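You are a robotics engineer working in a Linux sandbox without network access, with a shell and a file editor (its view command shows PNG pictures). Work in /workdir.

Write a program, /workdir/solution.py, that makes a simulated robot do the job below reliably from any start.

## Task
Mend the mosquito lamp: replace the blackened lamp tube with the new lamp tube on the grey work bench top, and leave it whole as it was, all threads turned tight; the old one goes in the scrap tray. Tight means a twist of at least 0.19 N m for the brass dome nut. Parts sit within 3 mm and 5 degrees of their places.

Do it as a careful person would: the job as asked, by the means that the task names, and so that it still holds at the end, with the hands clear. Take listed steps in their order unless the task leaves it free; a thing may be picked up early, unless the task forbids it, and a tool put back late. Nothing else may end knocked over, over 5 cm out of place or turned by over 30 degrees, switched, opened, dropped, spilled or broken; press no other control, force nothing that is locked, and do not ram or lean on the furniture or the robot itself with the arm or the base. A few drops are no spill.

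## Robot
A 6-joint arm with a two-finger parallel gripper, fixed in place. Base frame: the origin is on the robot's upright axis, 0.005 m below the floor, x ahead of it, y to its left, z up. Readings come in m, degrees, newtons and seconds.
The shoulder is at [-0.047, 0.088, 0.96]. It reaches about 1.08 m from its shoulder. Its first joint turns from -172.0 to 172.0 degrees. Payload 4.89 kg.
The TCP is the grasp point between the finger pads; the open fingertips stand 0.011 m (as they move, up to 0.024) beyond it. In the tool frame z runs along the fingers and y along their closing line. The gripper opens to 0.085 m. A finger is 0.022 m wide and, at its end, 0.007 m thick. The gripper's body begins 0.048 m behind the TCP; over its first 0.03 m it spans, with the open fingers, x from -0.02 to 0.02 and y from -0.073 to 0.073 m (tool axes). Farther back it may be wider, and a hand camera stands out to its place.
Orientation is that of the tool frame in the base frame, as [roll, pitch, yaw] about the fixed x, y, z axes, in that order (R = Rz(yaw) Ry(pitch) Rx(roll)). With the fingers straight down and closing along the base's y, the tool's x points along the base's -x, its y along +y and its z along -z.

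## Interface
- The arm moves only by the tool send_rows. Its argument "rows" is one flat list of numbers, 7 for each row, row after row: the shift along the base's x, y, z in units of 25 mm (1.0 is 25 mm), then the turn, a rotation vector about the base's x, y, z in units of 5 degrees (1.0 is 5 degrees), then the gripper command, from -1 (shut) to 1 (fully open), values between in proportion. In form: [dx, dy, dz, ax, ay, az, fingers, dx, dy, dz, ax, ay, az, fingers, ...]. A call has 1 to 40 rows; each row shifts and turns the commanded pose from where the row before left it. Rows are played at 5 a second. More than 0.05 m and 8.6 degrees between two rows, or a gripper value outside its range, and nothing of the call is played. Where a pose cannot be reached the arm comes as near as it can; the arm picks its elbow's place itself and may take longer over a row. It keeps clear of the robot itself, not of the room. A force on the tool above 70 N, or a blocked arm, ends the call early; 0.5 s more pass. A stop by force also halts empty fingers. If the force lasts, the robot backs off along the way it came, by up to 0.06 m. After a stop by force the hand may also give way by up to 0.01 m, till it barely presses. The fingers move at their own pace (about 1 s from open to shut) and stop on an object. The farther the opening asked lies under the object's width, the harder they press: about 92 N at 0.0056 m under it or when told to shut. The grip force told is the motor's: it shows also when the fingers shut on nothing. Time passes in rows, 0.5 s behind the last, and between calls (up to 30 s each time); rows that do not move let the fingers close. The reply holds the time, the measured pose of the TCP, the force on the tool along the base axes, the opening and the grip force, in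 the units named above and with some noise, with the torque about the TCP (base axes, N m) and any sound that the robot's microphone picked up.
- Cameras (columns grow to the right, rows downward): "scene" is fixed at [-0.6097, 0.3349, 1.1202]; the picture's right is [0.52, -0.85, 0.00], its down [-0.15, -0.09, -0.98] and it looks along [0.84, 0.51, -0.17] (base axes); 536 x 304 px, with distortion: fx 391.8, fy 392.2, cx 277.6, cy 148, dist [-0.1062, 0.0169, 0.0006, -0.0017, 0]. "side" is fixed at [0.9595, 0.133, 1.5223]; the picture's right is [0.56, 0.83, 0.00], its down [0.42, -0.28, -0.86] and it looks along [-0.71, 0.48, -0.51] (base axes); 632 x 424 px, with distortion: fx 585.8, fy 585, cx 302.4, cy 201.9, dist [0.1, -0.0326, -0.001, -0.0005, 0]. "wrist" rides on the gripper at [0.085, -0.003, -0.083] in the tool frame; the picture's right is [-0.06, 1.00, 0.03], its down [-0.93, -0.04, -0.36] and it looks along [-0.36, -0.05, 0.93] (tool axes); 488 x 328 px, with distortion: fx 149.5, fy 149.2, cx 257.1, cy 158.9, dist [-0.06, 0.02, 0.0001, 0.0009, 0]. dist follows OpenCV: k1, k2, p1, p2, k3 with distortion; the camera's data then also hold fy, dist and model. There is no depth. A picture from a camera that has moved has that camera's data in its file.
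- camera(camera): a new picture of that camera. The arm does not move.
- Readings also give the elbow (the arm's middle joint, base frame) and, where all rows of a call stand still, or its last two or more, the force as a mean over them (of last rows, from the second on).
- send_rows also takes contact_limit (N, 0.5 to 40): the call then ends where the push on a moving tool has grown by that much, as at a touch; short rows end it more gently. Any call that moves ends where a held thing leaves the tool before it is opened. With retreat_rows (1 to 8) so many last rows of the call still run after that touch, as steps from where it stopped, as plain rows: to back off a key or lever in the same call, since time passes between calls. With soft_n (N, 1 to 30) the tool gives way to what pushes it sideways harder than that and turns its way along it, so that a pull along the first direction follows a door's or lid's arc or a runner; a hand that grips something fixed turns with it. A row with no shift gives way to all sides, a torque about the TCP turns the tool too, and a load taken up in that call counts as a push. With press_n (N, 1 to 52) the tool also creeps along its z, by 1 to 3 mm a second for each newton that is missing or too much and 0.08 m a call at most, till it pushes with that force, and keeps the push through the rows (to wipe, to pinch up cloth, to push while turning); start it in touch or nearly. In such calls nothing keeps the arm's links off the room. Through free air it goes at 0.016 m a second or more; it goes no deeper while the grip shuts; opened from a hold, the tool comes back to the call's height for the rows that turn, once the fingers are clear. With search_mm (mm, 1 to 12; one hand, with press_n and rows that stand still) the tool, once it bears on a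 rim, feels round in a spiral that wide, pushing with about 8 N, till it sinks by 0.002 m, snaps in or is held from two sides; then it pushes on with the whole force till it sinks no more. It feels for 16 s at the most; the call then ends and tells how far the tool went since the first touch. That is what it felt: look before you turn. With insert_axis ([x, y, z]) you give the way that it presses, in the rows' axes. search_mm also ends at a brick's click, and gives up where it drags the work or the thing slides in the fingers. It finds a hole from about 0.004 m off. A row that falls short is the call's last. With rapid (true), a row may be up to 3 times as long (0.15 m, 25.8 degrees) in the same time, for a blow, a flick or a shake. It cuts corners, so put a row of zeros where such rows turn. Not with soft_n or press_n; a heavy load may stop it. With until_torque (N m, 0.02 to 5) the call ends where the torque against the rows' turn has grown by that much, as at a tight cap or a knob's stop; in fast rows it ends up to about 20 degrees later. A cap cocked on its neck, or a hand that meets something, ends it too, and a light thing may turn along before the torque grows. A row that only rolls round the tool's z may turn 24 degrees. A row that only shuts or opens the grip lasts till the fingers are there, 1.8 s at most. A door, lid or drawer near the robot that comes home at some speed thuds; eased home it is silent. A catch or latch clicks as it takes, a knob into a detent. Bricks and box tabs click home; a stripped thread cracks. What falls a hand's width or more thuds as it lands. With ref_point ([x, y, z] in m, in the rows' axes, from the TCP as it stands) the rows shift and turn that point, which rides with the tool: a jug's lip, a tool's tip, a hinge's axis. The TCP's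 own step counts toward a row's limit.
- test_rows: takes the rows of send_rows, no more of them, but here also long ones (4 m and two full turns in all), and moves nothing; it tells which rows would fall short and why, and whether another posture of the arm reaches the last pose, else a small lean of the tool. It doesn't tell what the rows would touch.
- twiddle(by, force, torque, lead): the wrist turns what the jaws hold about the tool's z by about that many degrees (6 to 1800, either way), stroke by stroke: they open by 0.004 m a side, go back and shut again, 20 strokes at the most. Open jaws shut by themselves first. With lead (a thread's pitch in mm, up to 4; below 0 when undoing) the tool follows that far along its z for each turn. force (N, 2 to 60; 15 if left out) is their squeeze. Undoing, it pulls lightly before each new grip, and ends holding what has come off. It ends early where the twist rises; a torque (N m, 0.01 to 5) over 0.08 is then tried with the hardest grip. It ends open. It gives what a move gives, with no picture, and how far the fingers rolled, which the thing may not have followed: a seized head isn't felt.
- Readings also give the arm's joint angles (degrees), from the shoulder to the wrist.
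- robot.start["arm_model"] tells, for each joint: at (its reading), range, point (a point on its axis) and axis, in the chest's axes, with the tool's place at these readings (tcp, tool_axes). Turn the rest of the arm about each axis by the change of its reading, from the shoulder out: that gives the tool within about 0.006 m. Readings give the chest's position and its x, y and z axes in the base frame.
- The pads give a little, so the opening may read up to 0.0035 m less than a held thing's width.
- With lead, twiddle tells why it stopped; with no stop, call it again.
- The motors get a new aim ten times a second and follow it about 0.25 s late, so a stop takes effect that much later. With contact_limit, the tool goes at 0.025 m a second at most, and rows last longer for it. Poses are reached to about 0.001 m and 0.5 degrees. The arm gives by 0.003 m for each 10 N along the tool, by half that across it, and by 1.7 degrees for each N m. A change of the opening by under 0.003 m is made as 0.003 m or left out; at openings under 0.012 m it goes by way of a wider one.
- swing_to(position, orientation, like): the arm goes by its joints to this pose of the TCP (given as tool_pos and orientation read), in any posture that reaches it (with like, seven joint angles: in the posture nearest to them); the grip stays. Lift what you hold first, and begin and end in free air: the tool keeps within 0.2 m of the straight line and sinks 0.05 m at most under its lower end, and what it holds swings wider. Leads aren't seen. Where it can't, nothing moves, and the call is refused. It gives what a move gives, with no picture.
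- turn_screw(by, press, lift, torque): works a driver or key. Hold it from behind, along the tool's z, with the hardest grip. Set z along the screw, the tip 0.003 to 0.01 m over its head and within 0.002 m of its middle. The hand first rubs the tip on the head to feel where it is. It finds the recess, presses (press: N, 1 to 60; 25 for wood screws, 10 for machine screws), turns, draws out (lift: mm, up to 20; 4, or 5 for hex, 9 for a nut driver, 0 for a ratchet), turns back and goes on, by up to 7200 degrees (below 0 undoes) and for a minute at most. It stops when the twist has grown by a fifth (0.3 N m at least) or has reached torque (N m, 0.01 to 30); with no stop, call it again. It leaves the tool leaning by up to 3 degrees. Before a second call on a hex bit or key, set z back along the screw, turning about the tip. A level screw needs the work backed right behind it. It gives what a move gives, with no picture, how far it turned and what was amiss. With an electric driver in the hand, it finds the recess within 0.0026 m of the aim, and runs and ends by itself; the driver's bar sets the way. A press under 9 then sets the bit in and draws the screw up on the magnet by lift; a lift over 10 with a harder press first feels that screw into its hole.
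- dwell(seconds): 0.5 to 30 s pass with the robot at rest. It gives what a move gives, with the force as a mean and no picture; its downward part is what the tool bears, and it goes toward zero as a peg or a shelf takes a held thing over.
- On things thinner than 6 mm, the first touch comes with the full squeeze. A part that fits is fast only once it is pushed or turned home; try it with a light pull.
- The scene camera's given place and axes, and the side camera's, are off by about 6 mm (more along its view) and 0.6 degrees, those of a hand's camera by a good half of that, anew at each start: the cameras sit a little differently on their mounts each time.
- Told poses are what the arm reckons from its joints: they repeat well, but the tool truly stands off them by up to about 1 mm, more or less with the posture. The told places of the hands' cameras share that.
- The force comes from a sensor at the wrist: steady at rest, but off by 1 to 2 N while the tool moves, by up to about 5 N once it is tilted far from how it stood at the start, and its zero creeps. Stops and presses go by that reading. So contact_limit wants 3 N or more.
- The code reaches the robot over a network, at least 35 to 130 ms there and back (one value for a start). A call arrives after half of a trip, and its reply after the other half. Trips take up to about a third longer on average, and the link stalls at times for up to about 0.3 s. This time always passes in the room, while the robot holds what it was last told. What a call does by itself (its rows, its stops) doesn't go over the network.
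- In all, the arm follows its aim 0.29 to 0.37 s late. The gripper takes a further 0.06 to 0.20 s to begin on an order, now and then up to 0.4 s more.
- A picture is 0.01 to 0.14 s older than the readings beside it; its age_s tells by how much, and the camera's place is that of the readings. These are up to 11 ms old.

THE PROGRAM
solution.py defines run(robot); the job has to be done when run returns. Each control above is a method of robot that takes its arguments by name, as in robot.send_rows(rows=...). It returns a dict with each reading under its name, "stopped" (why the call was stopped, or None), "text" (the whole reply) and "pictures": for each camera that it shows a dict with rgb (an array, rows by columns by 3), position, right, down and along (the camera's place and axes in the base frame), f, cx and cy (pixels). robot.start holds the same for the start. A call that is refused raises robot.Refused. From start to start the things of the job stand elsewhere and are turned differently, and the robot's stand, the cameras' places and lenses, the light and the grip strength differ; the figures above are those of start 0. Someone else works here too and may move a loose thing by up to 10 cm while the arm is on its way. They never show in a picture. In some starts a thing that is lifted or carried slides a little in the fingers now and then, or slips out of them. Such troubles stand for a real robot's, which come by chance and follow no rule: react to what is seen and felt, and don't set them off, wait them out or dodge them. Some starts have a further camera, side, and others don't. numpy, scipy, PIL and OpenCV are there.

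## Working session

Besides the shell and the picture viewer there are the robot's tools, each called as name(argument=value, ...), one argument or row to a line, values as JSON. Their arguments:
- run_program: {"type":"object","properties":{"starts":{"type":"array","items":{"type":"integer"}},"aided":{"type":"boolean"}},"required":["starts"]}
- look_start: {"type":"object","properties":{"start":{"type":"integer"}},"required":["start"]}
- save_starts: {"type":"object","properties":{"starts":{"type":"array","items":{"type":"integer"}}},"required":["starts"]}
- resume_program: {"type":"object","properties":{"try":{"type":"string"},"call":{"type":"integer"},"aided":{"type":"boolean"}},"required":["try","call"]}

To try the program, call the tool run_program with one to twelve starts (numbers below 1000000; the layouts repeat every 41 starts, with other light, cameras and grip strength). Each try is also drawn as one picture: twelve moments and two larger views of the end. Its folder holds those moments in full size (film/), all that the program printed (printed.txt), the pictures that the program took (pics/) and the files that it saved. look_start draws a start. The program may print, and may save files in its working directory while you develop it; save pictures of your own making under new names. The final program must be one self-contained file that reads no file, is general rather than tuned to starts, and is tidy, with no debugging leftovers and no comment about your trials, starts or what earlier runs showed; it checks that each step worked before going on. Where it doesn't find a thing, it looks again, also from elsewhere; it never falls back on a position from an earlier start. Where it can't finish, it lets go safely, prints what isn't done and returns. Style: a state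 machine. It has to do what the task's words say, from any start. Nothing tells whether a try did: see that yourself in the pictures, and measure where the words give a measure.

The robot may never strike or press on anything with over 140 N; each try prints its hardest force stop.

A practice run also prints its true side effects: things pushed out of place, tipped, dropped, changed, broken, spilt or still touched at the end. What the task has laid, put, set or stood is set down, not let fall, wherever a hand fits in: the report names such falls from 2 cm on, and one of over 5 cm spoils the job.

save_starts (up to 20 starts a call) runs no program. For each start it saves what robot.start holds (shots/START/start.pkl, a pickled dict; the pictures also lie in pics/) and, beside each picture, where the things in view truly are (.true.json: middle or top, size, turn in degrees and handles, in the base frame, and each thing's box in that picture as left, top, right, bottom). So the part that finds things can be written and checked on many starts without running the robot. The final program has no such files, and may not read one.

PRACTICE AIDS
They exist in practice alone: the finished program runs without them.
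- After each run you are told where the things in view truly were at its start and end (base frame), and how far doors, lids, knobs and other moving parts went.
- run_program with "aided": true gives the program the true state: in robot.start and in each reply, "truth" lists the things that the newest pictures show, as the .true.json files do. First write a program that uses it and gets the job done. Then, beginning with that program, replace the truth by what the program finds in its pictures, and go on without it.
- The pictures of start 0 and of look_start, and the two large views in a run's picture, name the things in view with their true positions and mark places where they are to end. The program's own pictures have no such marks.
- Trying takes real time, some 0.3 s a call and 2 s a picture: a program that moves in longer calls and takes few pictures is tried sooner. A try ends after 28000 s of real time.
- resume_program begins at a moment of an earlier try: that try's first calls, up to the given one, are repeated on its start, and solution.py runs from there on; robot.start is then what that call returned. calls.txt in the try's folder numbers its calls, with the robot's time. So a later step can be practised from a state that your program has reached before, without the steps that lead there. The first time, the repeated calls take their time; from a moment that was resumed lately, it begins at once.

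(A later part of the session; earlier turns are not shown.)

```bash
cd /workdir && cat src/j_job.py
```

```text
# ---------------------------------------------------------------- the nut

STROKE = 270.0          # degrees that the wrist turns the nut in one go
SNUG = 0.1              # N m
TIGHT = 0.3             # N m, aimed at
TIGHT_ENOUGH = 0.23     # N m, the 0.19 asked for and a margin for the sensor


class Wrench:
    """Turns the nut on its rod. Every grip on it also tells where the lamp's axis is."""

    def __init__(self, arm, scene, hand):
        self.arm, self.scene, self.hand = arm, scene, hand

    @property
    def rise(self):
        return self.scene.seats[self.scene.nut][2] - NUT_SEAT

    def set_rise(self, rise):
        self.scene.seats[self.scene.nut] = (NUT_SEAT + np.clip(rise, 0, THREAD)) * UP
        self.scene.place_lamp(self.scene.base.pose)

    def pose(self, turned):
        """The tool pose at the nut, with the fingertips well clear of the roof."""
        scene = self.scene
        tips = scene.base.to_world(NUT_SEAT * UP) + max(0.007, self.rise + NUT_GRIP.tips) * UP
        return downward(tips + fingertip(NUT_WIDTH) * UP, self.arm.facing_out(tips) + turned)

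    def approach(self, turned):
        self.arm.opening = NUT_WIDTH + LEEWAY
        self.hand.go_over(self.pose(turned))
        self.scene.track_lamp(self.scene.look())
        self.hand.move(self.pose(turned), step=0.002, contact_limit=4)

    def grip(self, turned):
        arm = self.arm
        if arm.opening < NUT_WIDTH:
            arm.fingers(NUT_WIDTH + LEEWAY)
        self.hand.move(Pose(self.pose(turned).p, arm.aim.R), step=0.005)
        swing = turned + arm.reach.posture(arm.aim)[1]
        if abs(swing) > 10:
            arm.roll(swing, 23)
        arm.settle(self.pose(turned))
        self.hand.close_on(self.scene.nut, NUT_WIDTH * self.scene.scale)
        self.feel_axis()

    def feel_axis(self):
        across, base = unit(flat(self.arm.pose.R[:, 1])), self.scene.base.pose
        self.scene.place_lamp(base.shifted(across * (across @ (self.arm.pose.p - base.p))))

    def bear_down(self, newtons):
        self.hand.move(self.arm.aim.shifted((self.arm.force[2] - newtons) * self.arm.GIVE[2] * UP), step=0.002, rest=2)

    def centre(self):
        self.approach(45)
        self.grip(45)
        self.grip(-45)

    def undo(self):
        """Unscrews the nut and lifts it off."""
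        arm, scene = self.arm, self.scene
        self.centre()
        arm.fingers(0.0)
        self.bear_down(15)
        arm.roll(30, 4)
        self.bear_down(0)
        for _ in range(14):
            self.grip(-STROKE / 2)
            self.bear_down(2)
            arm.roll(STROKE, 15)
            self.feel_axis()
            self.set_rise(self.rise + LEAD * STROKE / 360)
            if self.rise > 0.75 * THREAD and self.comes_off():
                return
        raise Trouble("the nut does not come off")

    def comes_off(self):
        self.arm.wait()
        self.bear_down(0)
        if not self.hand.lift(self.scene.nut, self.scene.nut.pose, pull=4):
            return False
        self.set_rise(THREAD)
        return True

    def run_down(self):
        """Turns the nut on till it is snug. Returns whether it has come all the way down to the roof."""
        arm, early_stops = self.arm, 0
        self.centre()
        for _ in range(14):
            self.grip(STROKE / 2)
            self.bear_down(8)
            stopped = arm.roll(-STROKE, 8, until_torque=SNUG)
            self.feel_axis()
            self.set_rise(self.rise - LEAD * (STROKE / 2 + arm.reach.posture(arm.pose)[1]) / 360)
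            if stopped and self.rise < THREAD / 3:
                return True
            early_stops += bool(stopped)
            if early_stops > 1:
                break
        return False

    def steady_twist(self):
        readings = []
        for _ in range(3):
            self.arm.wait()
            readings.append(self.arm.twist)
        return float(np.median(readings))

    def tighten(self, twist, press):
        """Turns the snug nut on up to a twist, bearing down to keep the lamp still. Returns whether it bore that."""
        arm = self.arm
        self.centre()
        arm.fingers(0.0)
        at_rest = np.clip(self.steady_twist(), -0.1, 0.1)
        self.bear_down(press)
        self.bear_down(press)
        stopped = arm.roll(-18, 2, until_torque=float(twist - at_rest))
        self.hand.let_go()
        return bool(stopped)


# ---------------------------------------------------------------- the job

class Repair:
    """The state machine. Each state does one step, checks it and returns the next state."""

    TRIES = 6

    def __init__(self, robot):
        self.arm = Arm(robot)
        self.scene = Scene(self.arm)
        self.hand = Hand(self.arm, self.scene)
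        self.wrench = Wrench(self.arm, self.scene, self.hand)
        self.views = []
        self.scrapped = False
        self.twist = 0.0
        self.step_back = {self.measure_lamp: self.find_lamp, self.tighten_nut: self.run_nut_down}

    def run(self):
        state, upset, failures = self.find_lamp, False, Counter()
        while state:
            try:
                if upset:
                    self.recover()
                state, upset = state(), False
            except (Trouble, self.arm.robot.Refused) as trouble:
                print(f"{state.__name__}: {trouble}")
                failures[state] += 1
                if failures[state] >= self.TRIES:
                    self.give_up()
                    return
                state, upset = self.step_back.get(state, state), True

    def recover(self):
        """Brings about what every state starts from: an empty hand over things whose places are known."""
        scene, hand, thing = self.scene, self.hand, self.hand.held
        self.arm.wait()
        if thing and self.arm.squeeze > 3 and hand.lift(thing, self.arm.pose @ hand.hold, pull=10):
            hand.set_down()
        else:
            hand.let_go()
            if thing:
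                thing.pose = upright(scene.under(thing.pose.p), thing.pose.yaw)
                scene.locate(thing)
        if scene.bench:
            scene.locate(scene.base)

    def give_up(self):
        scene = self.scene
        undone = [f"the {part.name} is not on the lamp"
                  for part in (scene.new_tube, scene.cage, scene.roof, scene.nut) if part not in scene.mounted]
        if not self.scrapped:
            undone.append("the blackened tube is not in the scrap tray")
        if self.twist < TIGHT_ENOUGH:
            undone.append("the dome nut is not tightened")
        print("Not done: " + "; ".join(undone or ["the last check of the lamp"]))
        self.hand.put_down_anyhow()

    def find_lamp(self):
        """Sweeps the camera over the bench, then circles the likeliest place till that stays the likeliest."""
        scene = self.scene
        ahead, views = bearing(self.arm.robot.start["tool_pos"]), []
        for bearings in ((-36, -12, 12, 36), (60, 85), (-60, -85)):
            views += [scene.look_from(0.7 * heading(ahead + aside), OVERVIEW + 0.06) for aside in bearings]
            middle = scene.under(0.76 * heading(ahead + np.mean(bearings)))
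            scene.calibration.grey = bench_grey(views, lattice(middle, 0.55, 0, 0.01).reshape(-1, 3))
            lamp = scene.likeliest_lamp(views, middle)
            for _ in range(3 if lamp else 0):
                spot = scene.under(lamp.middle)
                self.views = scene.wide_views(spot, 0.2) + views
                lamp = scene.likeliest_lamp(self.views, spot) or lamp
                if span(lamp.middle - spot) < 0.1 and credit(lamp, self.views) > CREDIBLE:
                    scene.level = lamp.pose.p[2]
                    scene.place_lamp(lamp.pose, lamp.size)
                    return self.measure_lamp
        raise Trouble("the lamp is not to be found")

    def measure_lamp(self):
        """Views from all sides give the lamp's place and size and the camera's mount; a touch gives the height."""
        arm, scene, hand = self.arm, self.scene, self.hand
        close = scene.close_views(scene.base.pose.p, (-135, -45, 45, 135))
        lamp, searches = scene.lamp, (16, 12, 10, 8, 6, 4, 3, 2, 2)
        for views in (close[1:3], close):
            lamp = fit(lamp, self.views[:6] + views, leeway(lift=0.01, size=0.04), searches=searches, calibrate=True)
        if min(credit(lamp, [view]) for view in close) < 0.7 * CREDIBLE:
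            scene.calibration.mount = np.zeros(6)
            raise Trouble("the lamp is not where it was seen")
        scene.level = lamp.pose.p[2]
        scene.place_lamp(lamp.pose, lamp.size + 0.006)

        arm.opening = 0.045
        plate = scene.roof.to_world(PLATE[1] * UP) + fingertip(arm.opening) * UP
        facing = arm.facing_out(plate)
        pose = downward(plate, facing + wrap(lamp.pose.yaw + 90 - facing, 180))
        hand.go_over(pose)
        scene.confirm(scene.base, scene.look())
        hand.move(pose.shifted(0.024 * UP), **WARY)
        if not hand.touch(0.046):
            raise Trouble("the fingers did not find the lamp's roof")
        error = (arm.pose.p[2] - plate[2]) * UP
        hand.move(hand.raised(pose))
        scene.calibration.mount[:3] += close[0].told.R.T @ error
        scene.level += error[2]
        scene.place_lamp(lamp.pose.shifted(error))
        self.views += close
        return self.survey_bench

    def survey_bench(self):
        """Finds the new tube, the tray and the free room on the bench."""
        scene, centre = self.scene, self.scene.base.pose.p
        views, self.views = self.views or scene.wide_views(centre, 0.3) + scene.wide_views(centre, 0.12), []
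        scene.calibration.grey = bench_grey(views, lattice(centre, 0.16, 0, 0.005).reshape(-1, 3))
        for thing in (scene.tray, scene.new_tube):
            found = guesses(thing, views, centre, 0.45, others=scene.others(thing), count=1)
            if not found:
                raise Trouble(f"the {thing.name} is not to be seen")
            thing.pose = found[0].pose
            scene.locate(thing)
        scene.bench = Bench(views, centre, scene.others())
        return self.remove_nut

    def remove_nut(self):
        if self.scene.nut in self.scene.mounted:
            self.wrench.undo()
            self.hand.set_down()
        return self.remove_roof

    def remove(self, part, grip):
        if part in self.scene.mounted:
            self.hand.take(part, self.hand.grips(part, grip))
            self.hand.set_down()

    def remove_roof(self):
        self.remove(self.scene.roof, ROOF_GRIP)
        return self.remove_cage

    def remove_cage(self):
        self.remove(self.scene.cage, CAGE_GRIP)
        return self.tell_tubes_apart

    def tell_tubes_apart(self):
        """The blackened tube is the one whose glass is much darker just over the foot than higher up."""
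        scene = self.scene
        sockets = [np.array([side * SOCKET_X, 0, BASE_TOP + 0.0005]) for side in (1, -1)]
        broadside = wrap(scene.base.pose.yaw + 90 - self.arm.facing_out(scene.base.pose.p), 180)
        views = []
        for turns, back in (((-20, 20), 0.07), ((-50, 0, 50), 0.12)):
            views += scene.close_views(scene.base.pose.p, broadside + np.array(turns), back)
            scene.track_lamp(views[-1])
            soot = [np.mean([sootiness(view, scene.base, socket) for view in views]) for socket in sockets]
            if abs(soot[0] - soot[1]) > 0.3:
                bad, good = sockets if soot[0] > soot[1] else sockets[::-1]
                scene.seats.update({scene.old_tube: bad, scene.new_tube: bad, scene.sound_tube: good})
                scene.mounted |= {scene.old_tube, scene.sound_tube}
                scene.place_lamp(scene.base.pose)
                return self.scrap_old_tube
        raise Trouble("neither tube looks blackened")

    def scrap_old_tube(self):
        scene, hand, tube = self.scene, self.hand, self.scene.old_tube
        covered = scene.tray_cover() > 0.06
        if tube not in scene.mounted:
            self.scrapped = covered
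            if self.scrapped:
                return self.fit_new_tube
            scene.locate(tube)
        hand.take(tube, hand.grips(tube, TUBE_GRIP))
        hand.lay_in_tray()
        return self.scrap_old_tube

    def refit(self, part, grip, seating, yaws=(0,)):
        self.hand.take(part, self.hand.grips(part, grip, goals=[self.scene.seat(part, yaw) for yaw in yaws]))
        self.hand.mount(yaws, seating)

    def fit_new_tube(self):
        scene, hand, tube = self.scene, self.hand, self.scene.new_tube
        scene.locate(tube)
        if tube not in scene.mounted and max((mark for mark, _ in hand.grips(tube, TUBE_GRIP)), default=-1) < -0.005:
            pitches = range(-35, 36, 5)
            hand.take(tube, hand.grips(tube, TUBE_GRIP, pitches) + hand.grips(tube, TUBE_PINCH, pitches))
            hand.set_down()
            scene.locate(tube)
        if tube not in scene.mounted:
            self.refit(tube, TUBE_GRIP, TUBE_SEATING, (0, 180))
        return self.fit_cage

    def fit_cage(self):
        self.scene.locate(self.scene.cage)
        if self.scene.cage not in self.scene.mounted:
            self.refit(self.scene.cage, CAGE_GRIP, CAGE_SEATING)
        return self.fit_roof

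    def fit_roof(self):
        self.scene.locate(self.scene.roof)
        if self.scene.roof not in self.scene.mounted:
            self.refit(self.scene.roof, ROOF_GRIP, ROOF_SEATING)
        return self.fit_nut

    def fit_nut(self):
        self.scene.locate(self.scene.nut)
        if self.scene.nut not in self.scene.mounted:
            self.refit(self.scene.nut, NUT_GRIP, NUT_SEATING, range(0, 360, 30))
        return self.run_nut_down

    def run_nut_down(self):
        """A nut that binds on its way down, or never takes, is taken off again and put on anew."""
        if self.scene.nut not in self.scene.mounted:
            return self.fit_nut
        home = self.wrench.run_down()
        self.hand.let_go()
        if not home:
            self.wrench.undo()
            raise Trouble("the nut does not run down its thread")
        return self.tighten_nut

    def tighten_nut(self):
        """The nut has to bear the twist twice. The hand bears down more if the lamp turns, less if the pads slip."""
        scene, press, least, borne = self.scene, 16.0, 4.0, []
        for twist in [TIGHT] * 4 + [TIGHT_ENOUGH] * 3:
            yaw = scene.base.pose.yaw
            bore = self.wrench.tighten(twist, press)
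            borne += [twist] * bore
            scene.locate(scene.base)
            if len(borne) == 2:
                self.twist = min(borne)
                return self.inspect
            if abs(wrap(scene.base.pose.yaw - yaw)) > 3:
                press = least = min(press + 10, 40)
            elif not bore:
                press = max(press - 8, least)
        raise Trouble("the nut does not get tight")

    def inspect(self):
        scene = self.scene
        view = scene.look()
        for part in (scene.roof, scene.nut):
            scene.confirm(part, view)
        self.hand.move(self.hand.raised(self.arm.aim, OVERVIEW))
        print(f"The lamp is mended; its nut took a twist of {self.twist:.2f} N m.")
        return None


def run(robot):
    Repair(robot).run()
```

```bash
cd /workdir && cat src/c_shapes.py src/d_things.py; cat tl.py ov.py t31.py dev2.py mk.sh x.sh d.sh
```

```text
# ---------------------------------------------------------------- shapes

class Solid:
    """A convex piece of a thing, with points strewn along its edges."""

    def __init__(self, corners, spacing=0.003):
        self.corners = np.array(corners, float)
        hull = ConvexHull(self.corners)
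        self.planes = np.unique(hull.equations.round(7), axis=0)
        self.middle = self.corners.mean(axis=0)
        self.radius = np.linalg.norm(self.corners - self.middle, axis=1).max()
        rows = []
        for face, neighbours in enumerate(hull.neighbors):
            for corner, other in enumerate(neighbours):
                normals = hull.equations[[face, other], :3]
                if other > face and normals[0] @ normals[1] < 0.9999:
                    first, last = self.corners[np.delete(hull.simplices[face], corner)]
                    length = np.linalg.norm(last - first)
                    count = max(1, round(length / spacing))
                    rows += [[*(first + (k + 0.5) / count * (last - first)), *((last - first) / count),
                              *normals.ravel()] for k in range(count)]
        self.points, self.steps, self.left, self.right = np.hsplit(np.array(rows), 4)
        self.sharp = np.sum(self.left * self.right, axis=1) < 0.4

    def edges(self, eye):
        """Points, directions and weights of the outline and the creases that face an eye."""
        sight = eye - self.points
        left, right = np.sum(sight * self.left, axis=1) > 0, np.sum(sight * self.right, axis=1) > 0
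        weight = (left != right) + 0.4 * (left & right & self.sharp)
        return self.points[weight > 0], self.steps[weight > 0], weight[weight > 0]

    def distance(self, points):
        return (points @ self.planes[:, :3].T + self.planes[:, 3]).max(axis=1)

    def hides(self, eye, points, margin):
        """Which of the points lie behind this solid when it is grown by a margin."""
        sight = points - eye
        near = np.linalg.norm(np.cross(unit(sight), self.middle - eye), axis=1) < self.radius + 2 * abs(margin)
        height = self.planes[:, :3] @ eye + self.planes[:, 3] - margin
        slope = sight[near] @ self.planes[:, :3].T + 1e-12
        crossing = -height / slope
        enter = np.where(slope < 0, crossing, 0).max(axis=1, initial=0)
        near[near] = enter < np.where(slope > 0, crossing, 1).min(axis=1, initial=1)
        return near


def block(x, y, z):
    return Solid([(a, b, c) for a in x for b in y for c in z])


def either(half):
    return -half, half


def lathe(profile, x=0.0, y=0.0, sides=20):
    """A round solid from its (radius, height) pairs."""
    return Solid([radius * heading(angle) + (x, y, z) for radius, z in profile
                  for angle in np.linspace(0, 360, sides, endpoint=False)])


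def slab(half_x, half_y, rounding, profile):
    """A solid with rounded corners from its (inset, height) pairs."""
    return Solid([(rounding - inset) * heading(angle) * (a, b, 0) + (a * (half_x - rounding), b * (half_y - rounding), z)
                  for inset, z in profile for a in (-1, 1) for b in (-1, 1) for angle in (0, 30, 60, 90)])


def walls(half_x, half_y, thickness, heights):
    signs = [(1, 1), (-1, 1), (-1, -1), (1, -1), (1, 1)]
    return [Solid([(a * (half_x - inset), b * (half_y - inset), z)
                   for a, b in signs[k:k + 2] for inset in (0, thickness) for z in heights]) for k in range(4)]


def fingertip(gap):
    """How far the fingertips stand beyond the TCP at an opening."""
    return float(np.interp(gap, [0.0, 0.027, 0.045, 0.055, 0.07, 0.085], [0.024, 0.0236, 0.0217, 0.02, 0.0163, 0.011]))


@lru_cache
def gripper(gap):
    """The gripper's convex pieces in the tool frame."""
    tip, pad = fingertip(gap), gap / 2
    knuckle = tip - 0.038
    finger = [(0.011, pad, tip), (0.011, pad + 0.007, tip), (0.011, pad, knuckle), (0.011, pad + 0.016, knuckle)]
    links = [(0.014, pad, knuckle), (0.014, pad + 0.016, knuckle), (0.02, pad, tip - 0.05),
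             (0.014, pad + 0.032, tip - 0.055), (0.02, 0.006, -0.085), (0.014, 0.05 + pad / 3, -0.085)]
    palm = [(0.02, 0.03, -0.048), (0.036, 0.04, -0.078), (0.036, 0.04, -0.15)]
    return ([Solid([(a * x, side * y, z) for x, y, z in piece for a in (-1, 1)], spacing=1.0)
             for piece in (finger, links) for side in (-1, 1)]
            + [Solid([(a * x, b * y, z) for x, y, z in palm for a in (-1, 1) for b in (-1, 1)], spacing=1.0)])


# The lamp's proportions (m); the size of the one at hand is found from the pictures.
BASE_TOP, SOCKET_TOP, SOCKET_X, ROD_TOP = 0.0195, 0.033, 0.0223, 0.1593
CAGE_HEIGHT, CAGE_HALF = 0.1093, (0.043, 0.0264)
ROOF_SEAT, ROOF_HALF, PLATE, BOSS_TOP, BOSS_WIDTH = 0.1235, (0.0565, 0.028), (0.008, 0.0095), 0.0235, 0.0312
NUT_SEAT, NUT_HEIGHT, NUT_WIDTH, THREAD, LEAD = 0.147, 0.0202, 0.0267, 0.006, 0.001
TUBE_LENGTH, TUBE_WIDTH, TUBE_THICKNESS, FOOT_HALF, FOOT_TOP = 0.0965, 0.025, 0.0117, (0.0078, 0.0157), 0.0245
TRAY_HALF, TRAY_RIM, TRAY_FLOOR = (0.065, 0.0445), 0.0285, 0.004

BASE = [slab(0.0701, 0.0488, 0.005, [(0.002, 0.0), (0.0, 0.003), (0.0, BASE_TOP - 0.003), (0.002, BASE_TOP)]),
        block(either(0.0386), either(0.0228), (BASE_TOP, SOCKET_TOP)),
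        lathe([(0.0025, SOCKET_TOP), (0.0025, ROD_TOP)], sides=10)]
CAGE = walls(*CAGE_HALF, 0.0026, (0.0, CAGE_HEIGHT))
ROOF = [block(either(ROOF_HALF[0]), either(ROOF_HALF[1]), PLATE),
        lathe([(BOSS_WIDTH / 2, PLATE[1]), (BOSS_WIDTH / 2, BOSS_TOP)]),
        *(block((side * 0.0445, side * ROOF_HALF[0]), either(ROOF_HALF[1]), (0.0, PLATE[0])) for side in (-1, 1))]
NUT = [lathe([(0.0138, 0.0), (0.0138, 0.017), (0.0097, 0.0188), (0.004, NUT_HEIGHT)])]
GLASS = [(TUBE_THICKNESS / 2, FOOT_TOP), (TUBE_THICKNESS / 2, TUBE_LENGTH - 0.0052),
         (0.005, TUBE_LENGTH - 0.0025), (0.002, TUBE_LENGTH)]
TUBE = [block(either(FOOT_HALF[0]), either(FOOT_HALF[1]), (0.0, FOOT_TOP)),
        *(lathe(GLASS, y=side * (TUBE_WIDTH - TUBE_THICKNESS) / 2, sides=14) for side in (-1, 1))]
TRAY = [slab(*TRAY_HALF, 0.01, [(0.002, 0.0), (0.0, TRAY_RIM)])]
WRIST_AND_CAMERA = [lathe([(0.05, -0.15), (0.05, -0.3)], sides=8), block((0.03, 0.115), either(0.03), (-0.135, -0.07))]


@dataclass
class Grip:
    """A way to take a thing from above: the width between the pads, the fingertips' height, the tool's yaws."""
    width: float
    tips: float
    yaws: tuple


NUT_GRIP = Grip(NUT_WIDTH, 0.003, tuple(range(0, 360, 30)))
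ROOF_GRIP = Grip(BOSS_WIDTH, PLATE[1] + 0.002, (90, 270))
CAGE_GRIP = Grip(2 * CAGE_HALF[1], CAGE_HEIGHT - 0.034, (0, 180))
TUBE_GRIP = Grip(TUBE_WIDTH, TUBE_LENGTH - 0.024, (0, 180))
TUBE_PINCH = Grip(TUBE_THICKNESS, TUBE_LENGTH - 0.024, (90, 270))


@dataclass
class Seating:
    """How a part goes into its seat: from how high, and from what height on it counts as home."""
    depth: float
    home: float


TUBE_SEATING = CAGE_SEATING = Seating(SOCKET_TOP - BASE_TOP, 0.005)
ROOF_SEATING = Seating(ROD_TOP - BASE_TOP - CAGE_HEIGHT, 0.0025)
NUT_SEATING = Seating(ROD_TOP - NUT_SEAT - THREAD, 0.0025)


@dataclass(eq=False)
class Thing:
    name: str
    solids: list
    colour: str = None
    pose: Pose = None
    size: np.ndarray = field(default_factory=lambda: np.ones(3))

    def to_world(self, points):
        return self.pose.apply(np.asarray(points) * self.size)

    def to_own(self, points):
        return self.pose.inverse().apply(points) / self.size

    def distance(self, points):
        own = self.to_own(points)
        return np.min([solid.distance(own) for solid in self.solids], axis=0)

    def hides(self, eye, points, margin):
        eye, points = self.to_own(eye), self.to_own(points)
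        return np.any([solid.hides(eye, points, margin) for solid in self.solids], axis=0)

    def at(self, pose):
        return replace(self, pose=pose)

    @property
    def corners(self):
        return self.to_world(np.vstack([solid.corners for solid in self.solids]))

    @property
    def outline(self):
        return self.to_world(np.vstack([solid.points for solid in self.solids]))

    @property
    def middle(self):
        corners = np.vstack([solid.corners for solid in self.solids])
        return self.to_world((corners.min(axis=0) + corners.max(axis=0)) / 2)
import pickle,glob,time,sys
from mont import mont
for f in sorted(glob.glob('/workdir/src/*.py')): exec(compile(open(f).read(),f,'exec'))
np.set_printoptions(precision=3,suppress=True,linewidth=170)
def toolpose(l): return Pose(np.array(l['tool_pos']),Rotation.from_euler('xyz',l['orientation'],degrees=True).as_matrix())
def campose(p): return Pose(np.array(p['position']),Rotation.from_matrix(np.column_stack([p['right'],p['down'],p['along']])).as_matrix())
def load(run):
    L=pickle.load(open(glob.glob(f'/workdir/runs/{run}/log.pkl')[0],'rb'))
    if int(run[:3])<12:
        S=pickle.load(open(f'/workdir/shots/{run.split("start")[1]}/start.pkl','rb'))
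        rel=campose(S['pictures']['wrist']).inverse()@toolpose(S)
        for l in L:
            if 'wrist' in l['pictures']: l['tool']=campose(l['pictures']['wrist'])@rel
    return L
def mkview(l,cal,gap=None):
    return View(l['pictures']['wrist'],l['tool'] if 'tool' in l else toolpose(l),l.get('finger_gap',0.085) if gap is None else gap,cal)
WHOLE_LAMP=[Solid(so.corners+h*UP) for S,h in ((BASE,0),(CAGE,BASE_TOP),(ROOF,ROOF_SEAT),(NUT,NUT_SEAT)) for so in S]
SH={'mosquito lamp base':(BASE,'green'),'lamp cage':(CAGE,'dark'),'lamp roof':(ROOF,'green'),'brass dome nut':(NUT,'brass'),'lamp tube':(TUBE,'violet'),'blackened lamp tube':(TUBE,'violet'),'scrap tray':(TRAY,'red')}
def truths(L):
    out=[]
    for l in L:
        for t in l['truth']:
            if t['name'] in SH and 'centre' in t and not any(o['name']==t['name'] and np.linalg.norm(np.array(o['centre'])-t['centre'])<0.003 for o in out): out.append(t)
    return out
def tthing(t,s=1.0):
    return Thing(t['name'],*SH[t['name']],upright([*t['centre'][:2],t['foot_top_z'][0]],t['yaw']),np.ones(3)*s)
def draw(v,things,k=3,crop=None,col=(255,255,0)):
    im=cv2.resize(v.rgb.astype(np.uint8),None,fx=k,fy=k,interpolation=cv2.INTER_CUBIC)
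    eye=v.camera.p
    for th in things:
        for so in th.solids:
            P,_,w=so.edges(th.to_own(eye)); P=th.to_world(P)
            if not len(P): continue
            h=np.any([o.hides(eye,P,-0.0004) for o in things],axis=0)
            for u in v.pixels(P[~h]):
                if np.abs(u).max()<2000: cv2.circle(im,tuple(((u+0.5)*k-0.5).round().astype(int).tolist()),1 if k>2 else 0,col,-1)
    if crop is not None:
        c=np.clip((v.pixels(crop[0])+0.5)*k,0,np.array(im.shape[1::-1])-1)
        im=cv2.getRectSubPix(im,(int(crop[1]*k),int(crop[2]*k)),tuple(c.round().tolist()))
    return im
def calibrated(s):
    L=load(f'007_start{s}'); cal=Calibration(); V=[mkview(l,cal) for l in L]; T=truths(L)
    m,p,yaw,sc=pickle.load(open('/workdir/cal.pkl','rb'))[s]
    b=[t for t in T if t['name']=='mosquito lamp base'][0]
    dz=b['foot_top_z'][0]-p[2]; cal.mount=m.copy(); cal.mount[:3]+=V[5].told.R.T@(dz*UP)
    lamp=Thing('lamp',WHOLE_LAMP,'green',upright(p+dz*UP,yaw),np.ones(3)*(sc+0.003))
    tube=tthing([t for t in T if t['name']=='lamp tube' and span(np.array(t['centre'])-p)>0.06][0],sc+0.006)
    tr=[t for l in L for t in l['truth'] if t['name']=='scrap tray' and 'top' in t][0]
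    tray=Thing('tray',TRAY,'red',upright(flat(tr['top'])+lamp.pose.p[2]*UP,tr['yaw']),np.array([(tr['size'][0]+0.01)/0.13,(tr['size'][1]+0.01)/0.089,1]))
    return V,cal,lamp,tube,tray
def mapim(B,c,k=3):
    n=131; h=np.zeros((n,n)); ij=lambda P:tuple(np.clip(((P-c)[:,:2]/0.008).round().astype(int)+65,0,n-1).T)
    np.maximum.at(h,ij(B.clutter),B.clutter[:,2]-c[2]+0.008)
    im=cv2.applyColorMap((h*900).clip(0,255).astype(np.uint8),cv2.COLORMAP_JET)[...,::-1].copy(); im[h==0]=120; im[ij(B.spots)]=255
    return cv2.resize(im.transpose(1,0,2)[:,::-1],None,fx=k,fy=k,interpolation=0)
NAMES={'lamp base':'mosquito lamp base','cage':'lamp cage','roof':'lamp roof','dome nut':'brass dome nut','new tube':'lamp tube','sound tube':'lamp tube','blackened tube':'blackened lamp tube','scrap tray':'scrap tray'}
def view(l): return mkview(l,Calibration(l['mount'].copy(),l['grey'].copy()))
def beliefs(l):
    S=Scene(None); out={}
    for t in S.parts+[S.tray]:
        if t.name in l['belief']:
            p,R,size,m=l['belief'][t.name]; t.pose=Pose(p,R); t.size=size; out[t.name]=t
    return out
def truth_of(l,th):
    T=[t for t in l.get('truth',[]) if t['name']==NAMES[th.name] and 'centre' in t]
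    return min(T,key=lambda t:np.linalg.norm(np.array(t['centre'])-th.middle)) if T else None
# ov.py "RUN:idx,idx RUN:idx" [thing|-] [w h k] [nodraw]
from tl import *
ims=[];lab=[]
name=sys.argv[2] if len(sys.argv)>2 else '-'
w,h,k=map(float,sys.argv[3:6]) if len(sys.argv)>5 else (100,100,4)
for spec in sys.argv[1].split():
    run,idx=spec.split(':'); L=load(run)
    for i in eval('['+idx+']'):
        l=L[i]; v=view(l); B=beliefs(l)
        ims.append(draw(v,[] if len(sys.argv)>6 else list(B.values()),k,None if name=='-' else (B[name].middle,w,h),col=(0,255,255))); lab.append(run.split('start')[1]+':%d'%i)
mont(ims,max(1,min(len(ims),int(1650//ims[0].shape[1]))),'v/a.png',labels=lab)
from tl import *; import tl
class FA(Arm):
    def __init__(s,S): s.reach=Reach(S); s.reading=S; s.opening=0.085; s.pivot=np.zeros(3)
def rebuild(run,tag='fit_new_tube',k=2):
    L=load(run); S0=pickle.load(open('shots/0/start.pkl','rb'))
    arm=FA(S0); S=Scene(arm)
    i=[i for i,l in enumerate(L) if l['tag']==tag][k]; l=L[i]
    n=[j for j,l in enumerate(L) if l['tag']=='measure_lamp'][0]
    j=[j for j,l in enumerate(L) if l['tag']=='remove_nut'][0]
    S.calibration=Calibration(l['mount'].copy(),l['grey'].copy()); S.level=l['level']
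    def setb(l):
        S.mounted=set()
        for t in S.parts+[S.tray]:
            if t.name in l['belief']:
                p,R,size,m=l['belief'][t.name]; t.pose=Pose(p,R); t.size=size
                if m: S.mounted.add(t)
    setb(L[j])
    V=[mkview(x,S.calibration) for x in L[:4]+L[n-6:n+4]]
    S.bench=Bench(V,S.base.pose.p,S.others())
    setb(l)
    return L,S,Hand(arm,S),i
if __name__=='__main__':
  for run in sys.argv[1:]:
    L,S,H,i=rebuild(run); t=S.new_tube
    print(run,'r %.3f'%span(t.pose.p-S.arm.reach.shoulder),'rel yaw %.0f'%wrap(t.pose.yaw-bearing(t.pose.p-S.arm.reach.shoulder),180))
    for g,n in ((TUBE_GRIP,'grip'),(TUBE_PINCH,'pinch')):
        for yaw in g.yaws:
            out=[]
            for p in range(-35,36,5):
                P=grip_pose(t,g,yaw,p); sl,ro=S.arm.reach.posture(P)
                if sl>0.0: out.append('%d:%.0f/%.0f/%.0f'%(p,1e3*S.clearance(P,g.width+LEEWAY,t),sl*1e3,ro))
            print('  ',n,yaw,' '.join(out))


# ================================================================ DEV LOGGING
import pickle, traceback, time as _time
_NAMES={'lamp base':'mosquito lamp base','lamp':'mosquito lamp base','cage':'lamp cage','roof':'lamp roof','dome nut':'brass dome nut','new tube':'lamp tube','blackened tube':'blackened lamp tube','scrap tray':'scrap tray'}
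_G={'log':[],'txt':[],'truth':[],'job':None}
def _say(*a):
    _G['txt'].append('%6.1f #%d '%(_G['job'].arm.reading['t'],_G['job'].arm.robot.n)+' '.join(str(x) for x in a))
def _f(v,k=1e3): return '['+' '.join('%.1f'%(x*k) for x in v)+']'
def _err(th):
    T=[t for t in _G['truth'] if t['name']==_NAMES.get(th.name) and 'centre' in t]
    if not T or th.pose is None: return ''
    m=_G['job'].scene.base.at(th.pose).middle if th.name=='lamp' else th.middle
    t=min(T,key=lambda t:np.linalg.norm(np.array(t['centre'])-m))
    return 'ERR%s yaw %.1f tilt %.1f/%s'%(_f(m-t['centre']),wrap(th.pose.yaw-t['yaw'],180) if th.name!='dome nut' else 0,th.pose.tilt,t['tilt'])
class _Robot:
    def __init__(s,r): s.r=r; s.start=r.start; s.Refused=r.Refused; s.n=0
    def camera(s,**k):
        r=s.r.camera(**k); s.n+=1; J=_G['job']; _G['truth']=r.get('truth',[])
        S=J.scene
        _G['log'].append(dict(r,**{x:J.arm.reading[x] for x in ('tool_pos','orientation','finger_gap','t')},tag=_G.get('state'),mount=S.calibration.mount.copy(),grey=S.calibration.grey.copy(),level=S.level,held=J.hand.held and J.hand.held.name,
            belief={t.name:(t.pose.p,t.pose.R,t.size,t in S.mounted) for t in S.others()}))
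        return r
    def send_rows(s,**k):
        r=s.r.send_rows(**k); s.n+=1
        snd=[l for l in r['text'].split('\n') if 'sound' in l.lower() or 'heard' in l.lower()]
        if r['stopped'] or snd or np.linalg.norm(r['contact_force'])>20: _say('      stop',(r['stopped'] or '')[:70],r['contact_force'],'z %.4f'%(r['tool_pos'][2]-_G['job'].scene.level),snd or '')
        return r
def _wrap(cls,name,after=None,before=None):
    f=getattr(cls,name) if cls else globals()[name]
    def g(*a,**k):
        if before: before(*a,**k)
        r=f(*a,**k)
        if after: after(r,*a,**k)
        return r
    g.__name__=name
    if cls: setattr(cls,name,g)
    else: globals()[name]=g
for _n,_v in list(vars(Repair).items()):
    if callable(_v) and _v.__code__.co_argcount==1 and _n not in ('run',):
        _wrap(Repair,_n,before=lambda s,_n=_n:(_G.update(state=_n),_say('STATE',_n)))
_G['cr']=[]
_wrap(None,'agreement',lambda r,th,v,o=():_G['cr'].append([r,None,th]))
_wrap(None,'likeness',lambda r,*a:_G['cr'][-1].__setitem__(1,r))
def _crs(n=4):
    out=[]
    for a,l,t in sorted(_G['cr'],key=lambda c:-c[0]):
        if all(np.linalg.norm(t.middle-o[2].middle)>0.006 or abs(wrap(t.pose.yaw-o[2].pose.yaw,180))>15 for o in out): out.append((a,l,t))
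    return ' '.join('%.2f/%.2f@%.0f'%(a,l or 0,1e3*np.linalg.norm(t.middle-out[0][2].middle)) for a,l,t in out[:n])
_clr=lambda *a,**k:_G['cr'].clear()
_wrap(Scene,'recognise',lambda r,s,th,v,*a,**k:_say('  recognise',th.name,'pic',len(_G['log'])-1,len(v),_crs(),_err(r) if r else 'NONE'),_clr)
_conf=Scene.confirm
def _confirm(s,th,*a,**k):
    _G['cr'].clear(); r=None
    try:
        r=_conf(s,th,*a,**k); return r
    finally: _say('  confirm',th.name,'pic',len(_G['log'])-1,'%.2f'%_G['cr'][-1][0],_crs(2),*(('d',_f((r.p-th.pose.p)[:2]),'%.1f'%wrap(r.yaw-th.pose.yaw),_err(th.at(r))) if r else ('FAILED',_err(th))))
Scene.confirm=_confirm
def _b4(s,*a,**k): _G['cr'].clear(); _G['hold']=s.hold; _G['was']=replace(s.held)
_wrap(Hand,'study',lambda r,s,*a,**k:_say('  study',s.held.name,'pic',len(_G['log'])-1,' '.join('%.2f'%c[0] for c in _G['cr']),_err(_G['was']),'' if np.linalg.norm(s.hold.p-_G['hold'].p)<0.001 and np.linalg.norm(turn_vector(s.hold.R@_G['hold'].R.T))<3 else 'SLID %s %s -> %s'%(_f(s.hold.p-_G['hold'].p),_f(turn_vector(s.hold.R@_G['hold'].R.T),1),_err(s.held))),_b4)
_wrap(Hand,'close_on',lambda r,s,th,w,*a:th.name=='dome nut' and th in s.scene.mounted or _say('  close',th.name,'gap-w %.1f'%((s.arm.gap-w)*1e3),s.arm.squeeze,s.arm.force,'j6 %.0f'%s.arm.reach.posture(s.arm.pose)[1]))
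_wrap(Hand,'touch',lambda r,s,*a:_say('    touch',r,s.held and ('bottom %.1f'%((s.held.pose.p[2]-s.scene.level)*1e3)+(' seat '+_f(s.scene.seat(s.held).inverse().apply(s.held.pose.p)) if s.held in s.scene.seats and span(s.held.pose.p-s.scene.base.pose.p)<0.04 else ''))))
_wrap(Wrench,'feel_axis',lambda r,s:_G['ax'].append('%.1f'%(span(s.scene.base.pose.p-_G['b'])*1e3)),lambda s:_G.update(b=s.scene.base.pose.p,ax=_G.get('ax',[])))
for _n in ('undo','run_down','tighten'): _wrap(Wrench,_n,lambda r,s,*a,_n=_n:_say('  wrench',_n,r,'rise %.1f'%(s.rise*1e3),'axis',' '.join(_G.pop('ax',[])),s.arm.force,s.arm.squeeze,_err(s.scene.base)))
_wrap(Wrench,'steady_twist',lambda r,s:_G.setdefault('ax',[]).append('%.2f/%.0f/%.1f'%(r,s.arm.force[2],(s.arm.pose.p[2]-s.pose(0).p[2])*1e3)))
def _ny(*a):
    T={t['name']:t for t in _G['truth'] if 'centre' in t}
    if 'brass dome nut' in T and 'mosquito lamp base' in T: _say('  nutyaw %.0f'%wrap(T['brass dome nut']['yaw']-T['mosquito lamp base']['yaw']))
_wrap(Wrench,'approach',lambda r,s,t:_G['state']=='tighten_nut' and _ny())
_wrap(Repair,'inspect',lambda r,s:_ny())
_wrap(Arm,'press',lambda r,s,**k:(lambda J:_say('    search' if k else '    press',s.force,_f(J.scene.seat(J.hand.held).inverse().apply((s.pose@J.hand.hold).p))))(_G['job']))
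_wrap(Scene,'tray_cover',lambda r,s:_say('  cover %.2f'%r))
_wrap(Wrench,'comes_off',lambda r,s:_say('    comes_off',r))
_wrap(None,'sootiness',lambda r,*a:_say('    soot %.2f'%r))
_wrap(Repair,'measure_lamp',lambda r,s:_say('  lamp',_err(s.scene.base),'scale %.3f'%s.scene.scale,_f(s.scene.calibration.mount[:3]),_f(s.scene.calibration.mount[3:],1)))
_wrap(Repair,'find_lamp',lambda r,s:_say('  found',_crs(),_err(s.scene.base)),_clr)
_print=print
def print(*a):
    _say('PRINT',*a); _print(*a)
def run(robot):
    J=_G['job']=Repair(_Robot(robot))
    try:
        J.run()
        J.scene.look(); J.arm.robot.camera(camera='scene')
        _say('END',[(t['name'][-6:],t['centre'],t['yaw'],t['tilt']) for t in _G['truth'] if t['name'] in _NAMES.values() and 'centre' in t])
    except BaseException:
        _say(traceback.format_exc()); _print(traceback.format_exc()[-600:])
    finally:
        open('dev.txt','w').write('\n'.join(_G['txt'])+'\n'); pickle.dump(_G['log'],open('log.pkl','wb'))
#!/bin/sh
cd /workdir; if [ "$1" = final ]; then cat src/*.py > solution.py; else cat src/*.py dev2.py > solution.py; fi; python -c "import solution" && wc -l solution.py
#!/bin/sh
cd /workdir; python - <<P
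import pickle,glob
S=pickle.load(open('shots/0/start.pkl','rb'))
m=pickle.dumps({k:S[k] for k in ('arm_model','chest position')})
open('solution.py','w').write(''.join(open(f).read() for f in sorted(glob.glob('src/*.py')))+open('xhead.py').read().replace('MODELBYTES',repr(m))+open('$1').read())
P
python -c "import solution"
#!/bin/sh
# d.sh RUN [grep -v pattern]
cut -c1-190 runs/$1/dev.txt | sed 's/the force on the tool changed by as much as was.*//; s/stopped in row/r/' | grep -v "${2:-XXXX}"
```

```bash
cd /workdir && ./d.sh 039_start270 | grep -n "nut\|STATE\|PRINT" | head -60; python ov.py "039_start270:21,22,58,59,60,61,62,63" "dome nut" 130 100 3 nodraw
```

```text
1:   0.0 #0 STATE find_lamp
3:  42.8 #20 STATE measure_lamp
8:  90.3 #33 STATE survey_bench
11: 107.6 #41 STATE remove_nut
19: 271.9 #127   study dome nut pic 20 0.58 0.62 0.64 0.64 0.09 0.11 0.11 0.11 ERR[-0.2 -0.4 -0.7] yaw 0.0 tilt 0.2/0 
22: 290.5 #132   confirm dome nut pic 21 0.35 0.36/0.30@0 0.25/0.08@7 d [-0.4 -0.1] 0.0 ERR[-0.5 -1.2 -1.1] yaw 0.0 tilt 0.0/0
23: 290.5 #132 STATE remove_roof
30: 333.4 #149 STATE remove_cage
37: 382.8 #169 STATE tell_tubes_apart
43: 389.8 #173 STATE scrap_old_tube
52: 453.2 #197 STATE scrap_old_tube
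55: 460.2 #201 STATE fit_new_tube
71: 520.6 #229 STATE fit_cage
84: 587.3 #262 STATE fit_roof
100: 651.2 #291 STATE fit_nut
101: 660.0 #295   recognise dome nut pic 58 2 0.51/0.62@0 0.30/0.40@117 0.29/0.80@165 0.23/0.10@315 ERR[-101.9 47.1 -1.1] yaw 0.0 tilt 0.0/0
102: 667.1 #299   recognise dome nut pic 60 2 0.51/0.64@0 0.50/0.98@111 0.33/0.85@117 0.22/0.00@255 ERR[-0.7 -1.0 -1.1] yaw 0.0 tilt 0.0/0
103: 674.2 #303   recognise dome nut pic 62 2 0.51/0.62@0 0.30/0.45@117 0.25/0.09@316 0.25/0.80@157 ERR[-102.1 47.3 -1.1] yaw 0.0 tilt 0.0/0
104: 681.4 #307   recognise dome nut pic 64 2 0.56/0.65@0 0.51/0.98@111 0.37/0.79@107 0.24/0.00@259 ERR[-0.8 -1.1 -1.1] yaw 0.0 tilt 0.0/0
105: 688.9 #311   recognise dome nut pic 66 2 0.52/0.62@0 0.31/0.14@109 0.26/0.12@315 0.24/0.83@163 ERR[-102.0 47.2 -1.1] yaw 0.0 tilt 0.0/0
106: 688.9 #311 PRINT fit_nut: the dome nut is not to be found
107: 688.9 #311 STATE recover
109: 701.0 #318 STATE fit_nut
110: 710.1 #322   recognise dome nut pic 70 2 0.56/0.61@0 0.50/0.98@111 0.34/0.80@115 0.22/0.00@262 ERR[-1.0 -1.2 -1.1] yaw 0.0 tilt 0.0/0
111: 717.2 #326   recognise dome nut pic 72 2 0.50/0.60@0 0.42/0.30@112 0.30/0.11@315 0.27/0.82@158 ERR[-102.2 46.9 -1.1] yaw 0.0 tilt 0.0/0
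112: 724.3 #330   recognise dome nut pic 74 2 0.51/0.62@0 0.49/0.98@111 0.35/0.79@112 0.15/0.00@257 ERR[-0.8 -1.3 -1.1] yaw 0.0 tilt 0.0/0
113: 731.4 #334   recognise dome nut pic 76 2 0.49/0.61@0 0.31/0.16@110 0.28/0.84@159 0.27/0.11@315 ERR[-102.1 47.2 -1.1] yaw 0.0 tilt 0.0/0
114: 738.5 #338   recognise dome nut pic 78 2 0.55/0.64@0 0.47/0.98@111 0.30/0.79@113 0.10/0.00@261 ERR[-1.1 -1.0 -1.1] yaw 0.0 tilt 0.0/0
115: 738.5 #338 PRINT fit_nut: the dome nut is not to be found
116: 738.5 #338 STATE recover
118: 751.2 #345 STATE fit_nut
119: 759.5 #349   recognise dome nut pic 82 2 0.51/0.62@0 0.31/0.17@110 0.27/0.12@315 0.27/0.81@161 ERR[-101.9 47.3 -1.1] yaw 0.0 tilt 0.0/0
120: 766.8 #353   recognise dome nut pic 84 2 0.50/0.98@0 0.49/0.63@111 0.30/0.80@91 0.18/0.00@317 ERR[-101.2 46.1 -1.1] yaw 0.0 tilt 0.0/0
121: 777.0 #356   confirm dome nut pic 85 0.47 0.51/0.39@0 d [0.9 1.5] 0.0 ERR[-100.3 47.6 -1.1] yaw 0.0 tilt 0.0/0
122: 787.5 #362   close dome nut gap-w -1.2 16.9 [-1.72  0.2  -0.53] j6 -10
123: 799.1 #367   study dome nut pic 86 0.16 0.39 0.46 0.22 0.24 0.22 0.29 0.28 ERR[5.9 -209.6 193.5] yaw 0.0 tilt 0.2/0 
125: 802.5 #370   study dome nut pic 87 0.33 0.43 0.47 0.15 0.32 0.35 0.30 0.23 ERR[6.0 -209.5 170.1] yaw 0.0 tilt 0.2/0 
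129: 814.2 #377   study dome nut pic 88 0.44 0.51 0.52 0.14 0.00 0.00 0.00 0.00 ERR[7.9 -208.8 141.4] yaw 0.0 tilt 0.1/0 
131: 818.7 #381   confirm dome nut pic 89 0.39 0.42/0.47@0 0.41/0.41@7 d [-1.0 0.3] 0.0 ERR[6.1 -209.1 148.7] yaw 0.0 tilt 0.0/0
132: 818.7 #381 STATE run_nut_down
138:1274.5 #595 PRINT run_nut_down: the nut does not run down its thread
139:1274.5 #595 STATE recover
140:1284.0 #600   study dome nut pic 92 0.30 0.36 0.47 0.65 0.07 0.14 0.16 0.16 ERR[-1.3 -1.5 192.9] yaw 0.0 tilt 0.0/0 SLID [-5.6 -0.0 5.9] [-0.0 -11.3 0.0] -> ERR[-3.7 1.2 186.8] yaw 0.0 tilt 
141:1284.0 #600 PRINT run_nut_down: something stands where the dome nut was to go
142:1284.0 #600 STATE recover
143:1293.6 #605   study dome nut pic 93 0.60 0.62 0.61 0.59 0.38 0.41 0.09 0.09 ERR[111.8 -161.3 194.3] yaw 0.0 tilt 0.1/0 
146:1312.0 #610   confirm dome nut pic 94 0.32 0.33/0.55@0 FAILED ERR[111.8 -160.9 -1.1] yaw 0.0 tilt 0.0/0
147:1312.0 #610 PRINT run_nut_down: the dome nut is not where it was
148:1312.0 #610 STATE recover
150:1324.7 #617 STATE run_nut_down
151:1324.7 #617 STATE fit_nut
152:1332.5 #621   recognise dome nut pic 98 2 0.55/0.84@0 0.52/0.84@1 0.10/0.00@192 ERR[118.1 -166.4 -1.1] yaw 0.0 tilt 0.0/0
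153:1347.0 #624   confirm dome nut pic 99 0.43 0.46/0.36@0 d [-0.8 -1.1] 0.0 ERR[117.3 -167.5 -1.1] yaw 0.0 tilt 0.0/0
155:1351.3 #626 PRINT fit_nut: the hand met something on its way
156:1351.3 #626 STATE recover
158:1366.9 #633 STATE fit_nut
159:1374.6 #637   recognise dome nut pic 103 2 0.53/0.87@0 0.15/0.00@196 ERR[125.0 -167.2 -1.1] yaw 0.0 tilt 0.0/0
160:1386.5 #640   confirm dome nut pic 104 0.40 0.47/0.36@0 d [-0.6 -0.9] 0.0 ERR[124.4 -168.1 -1.1] yaw 0.0 tilt 0.0/0
162:1390.8 #642 PRINT fit_nut: the hand met something on its way
163:1390.8 #642 STATE recover
```

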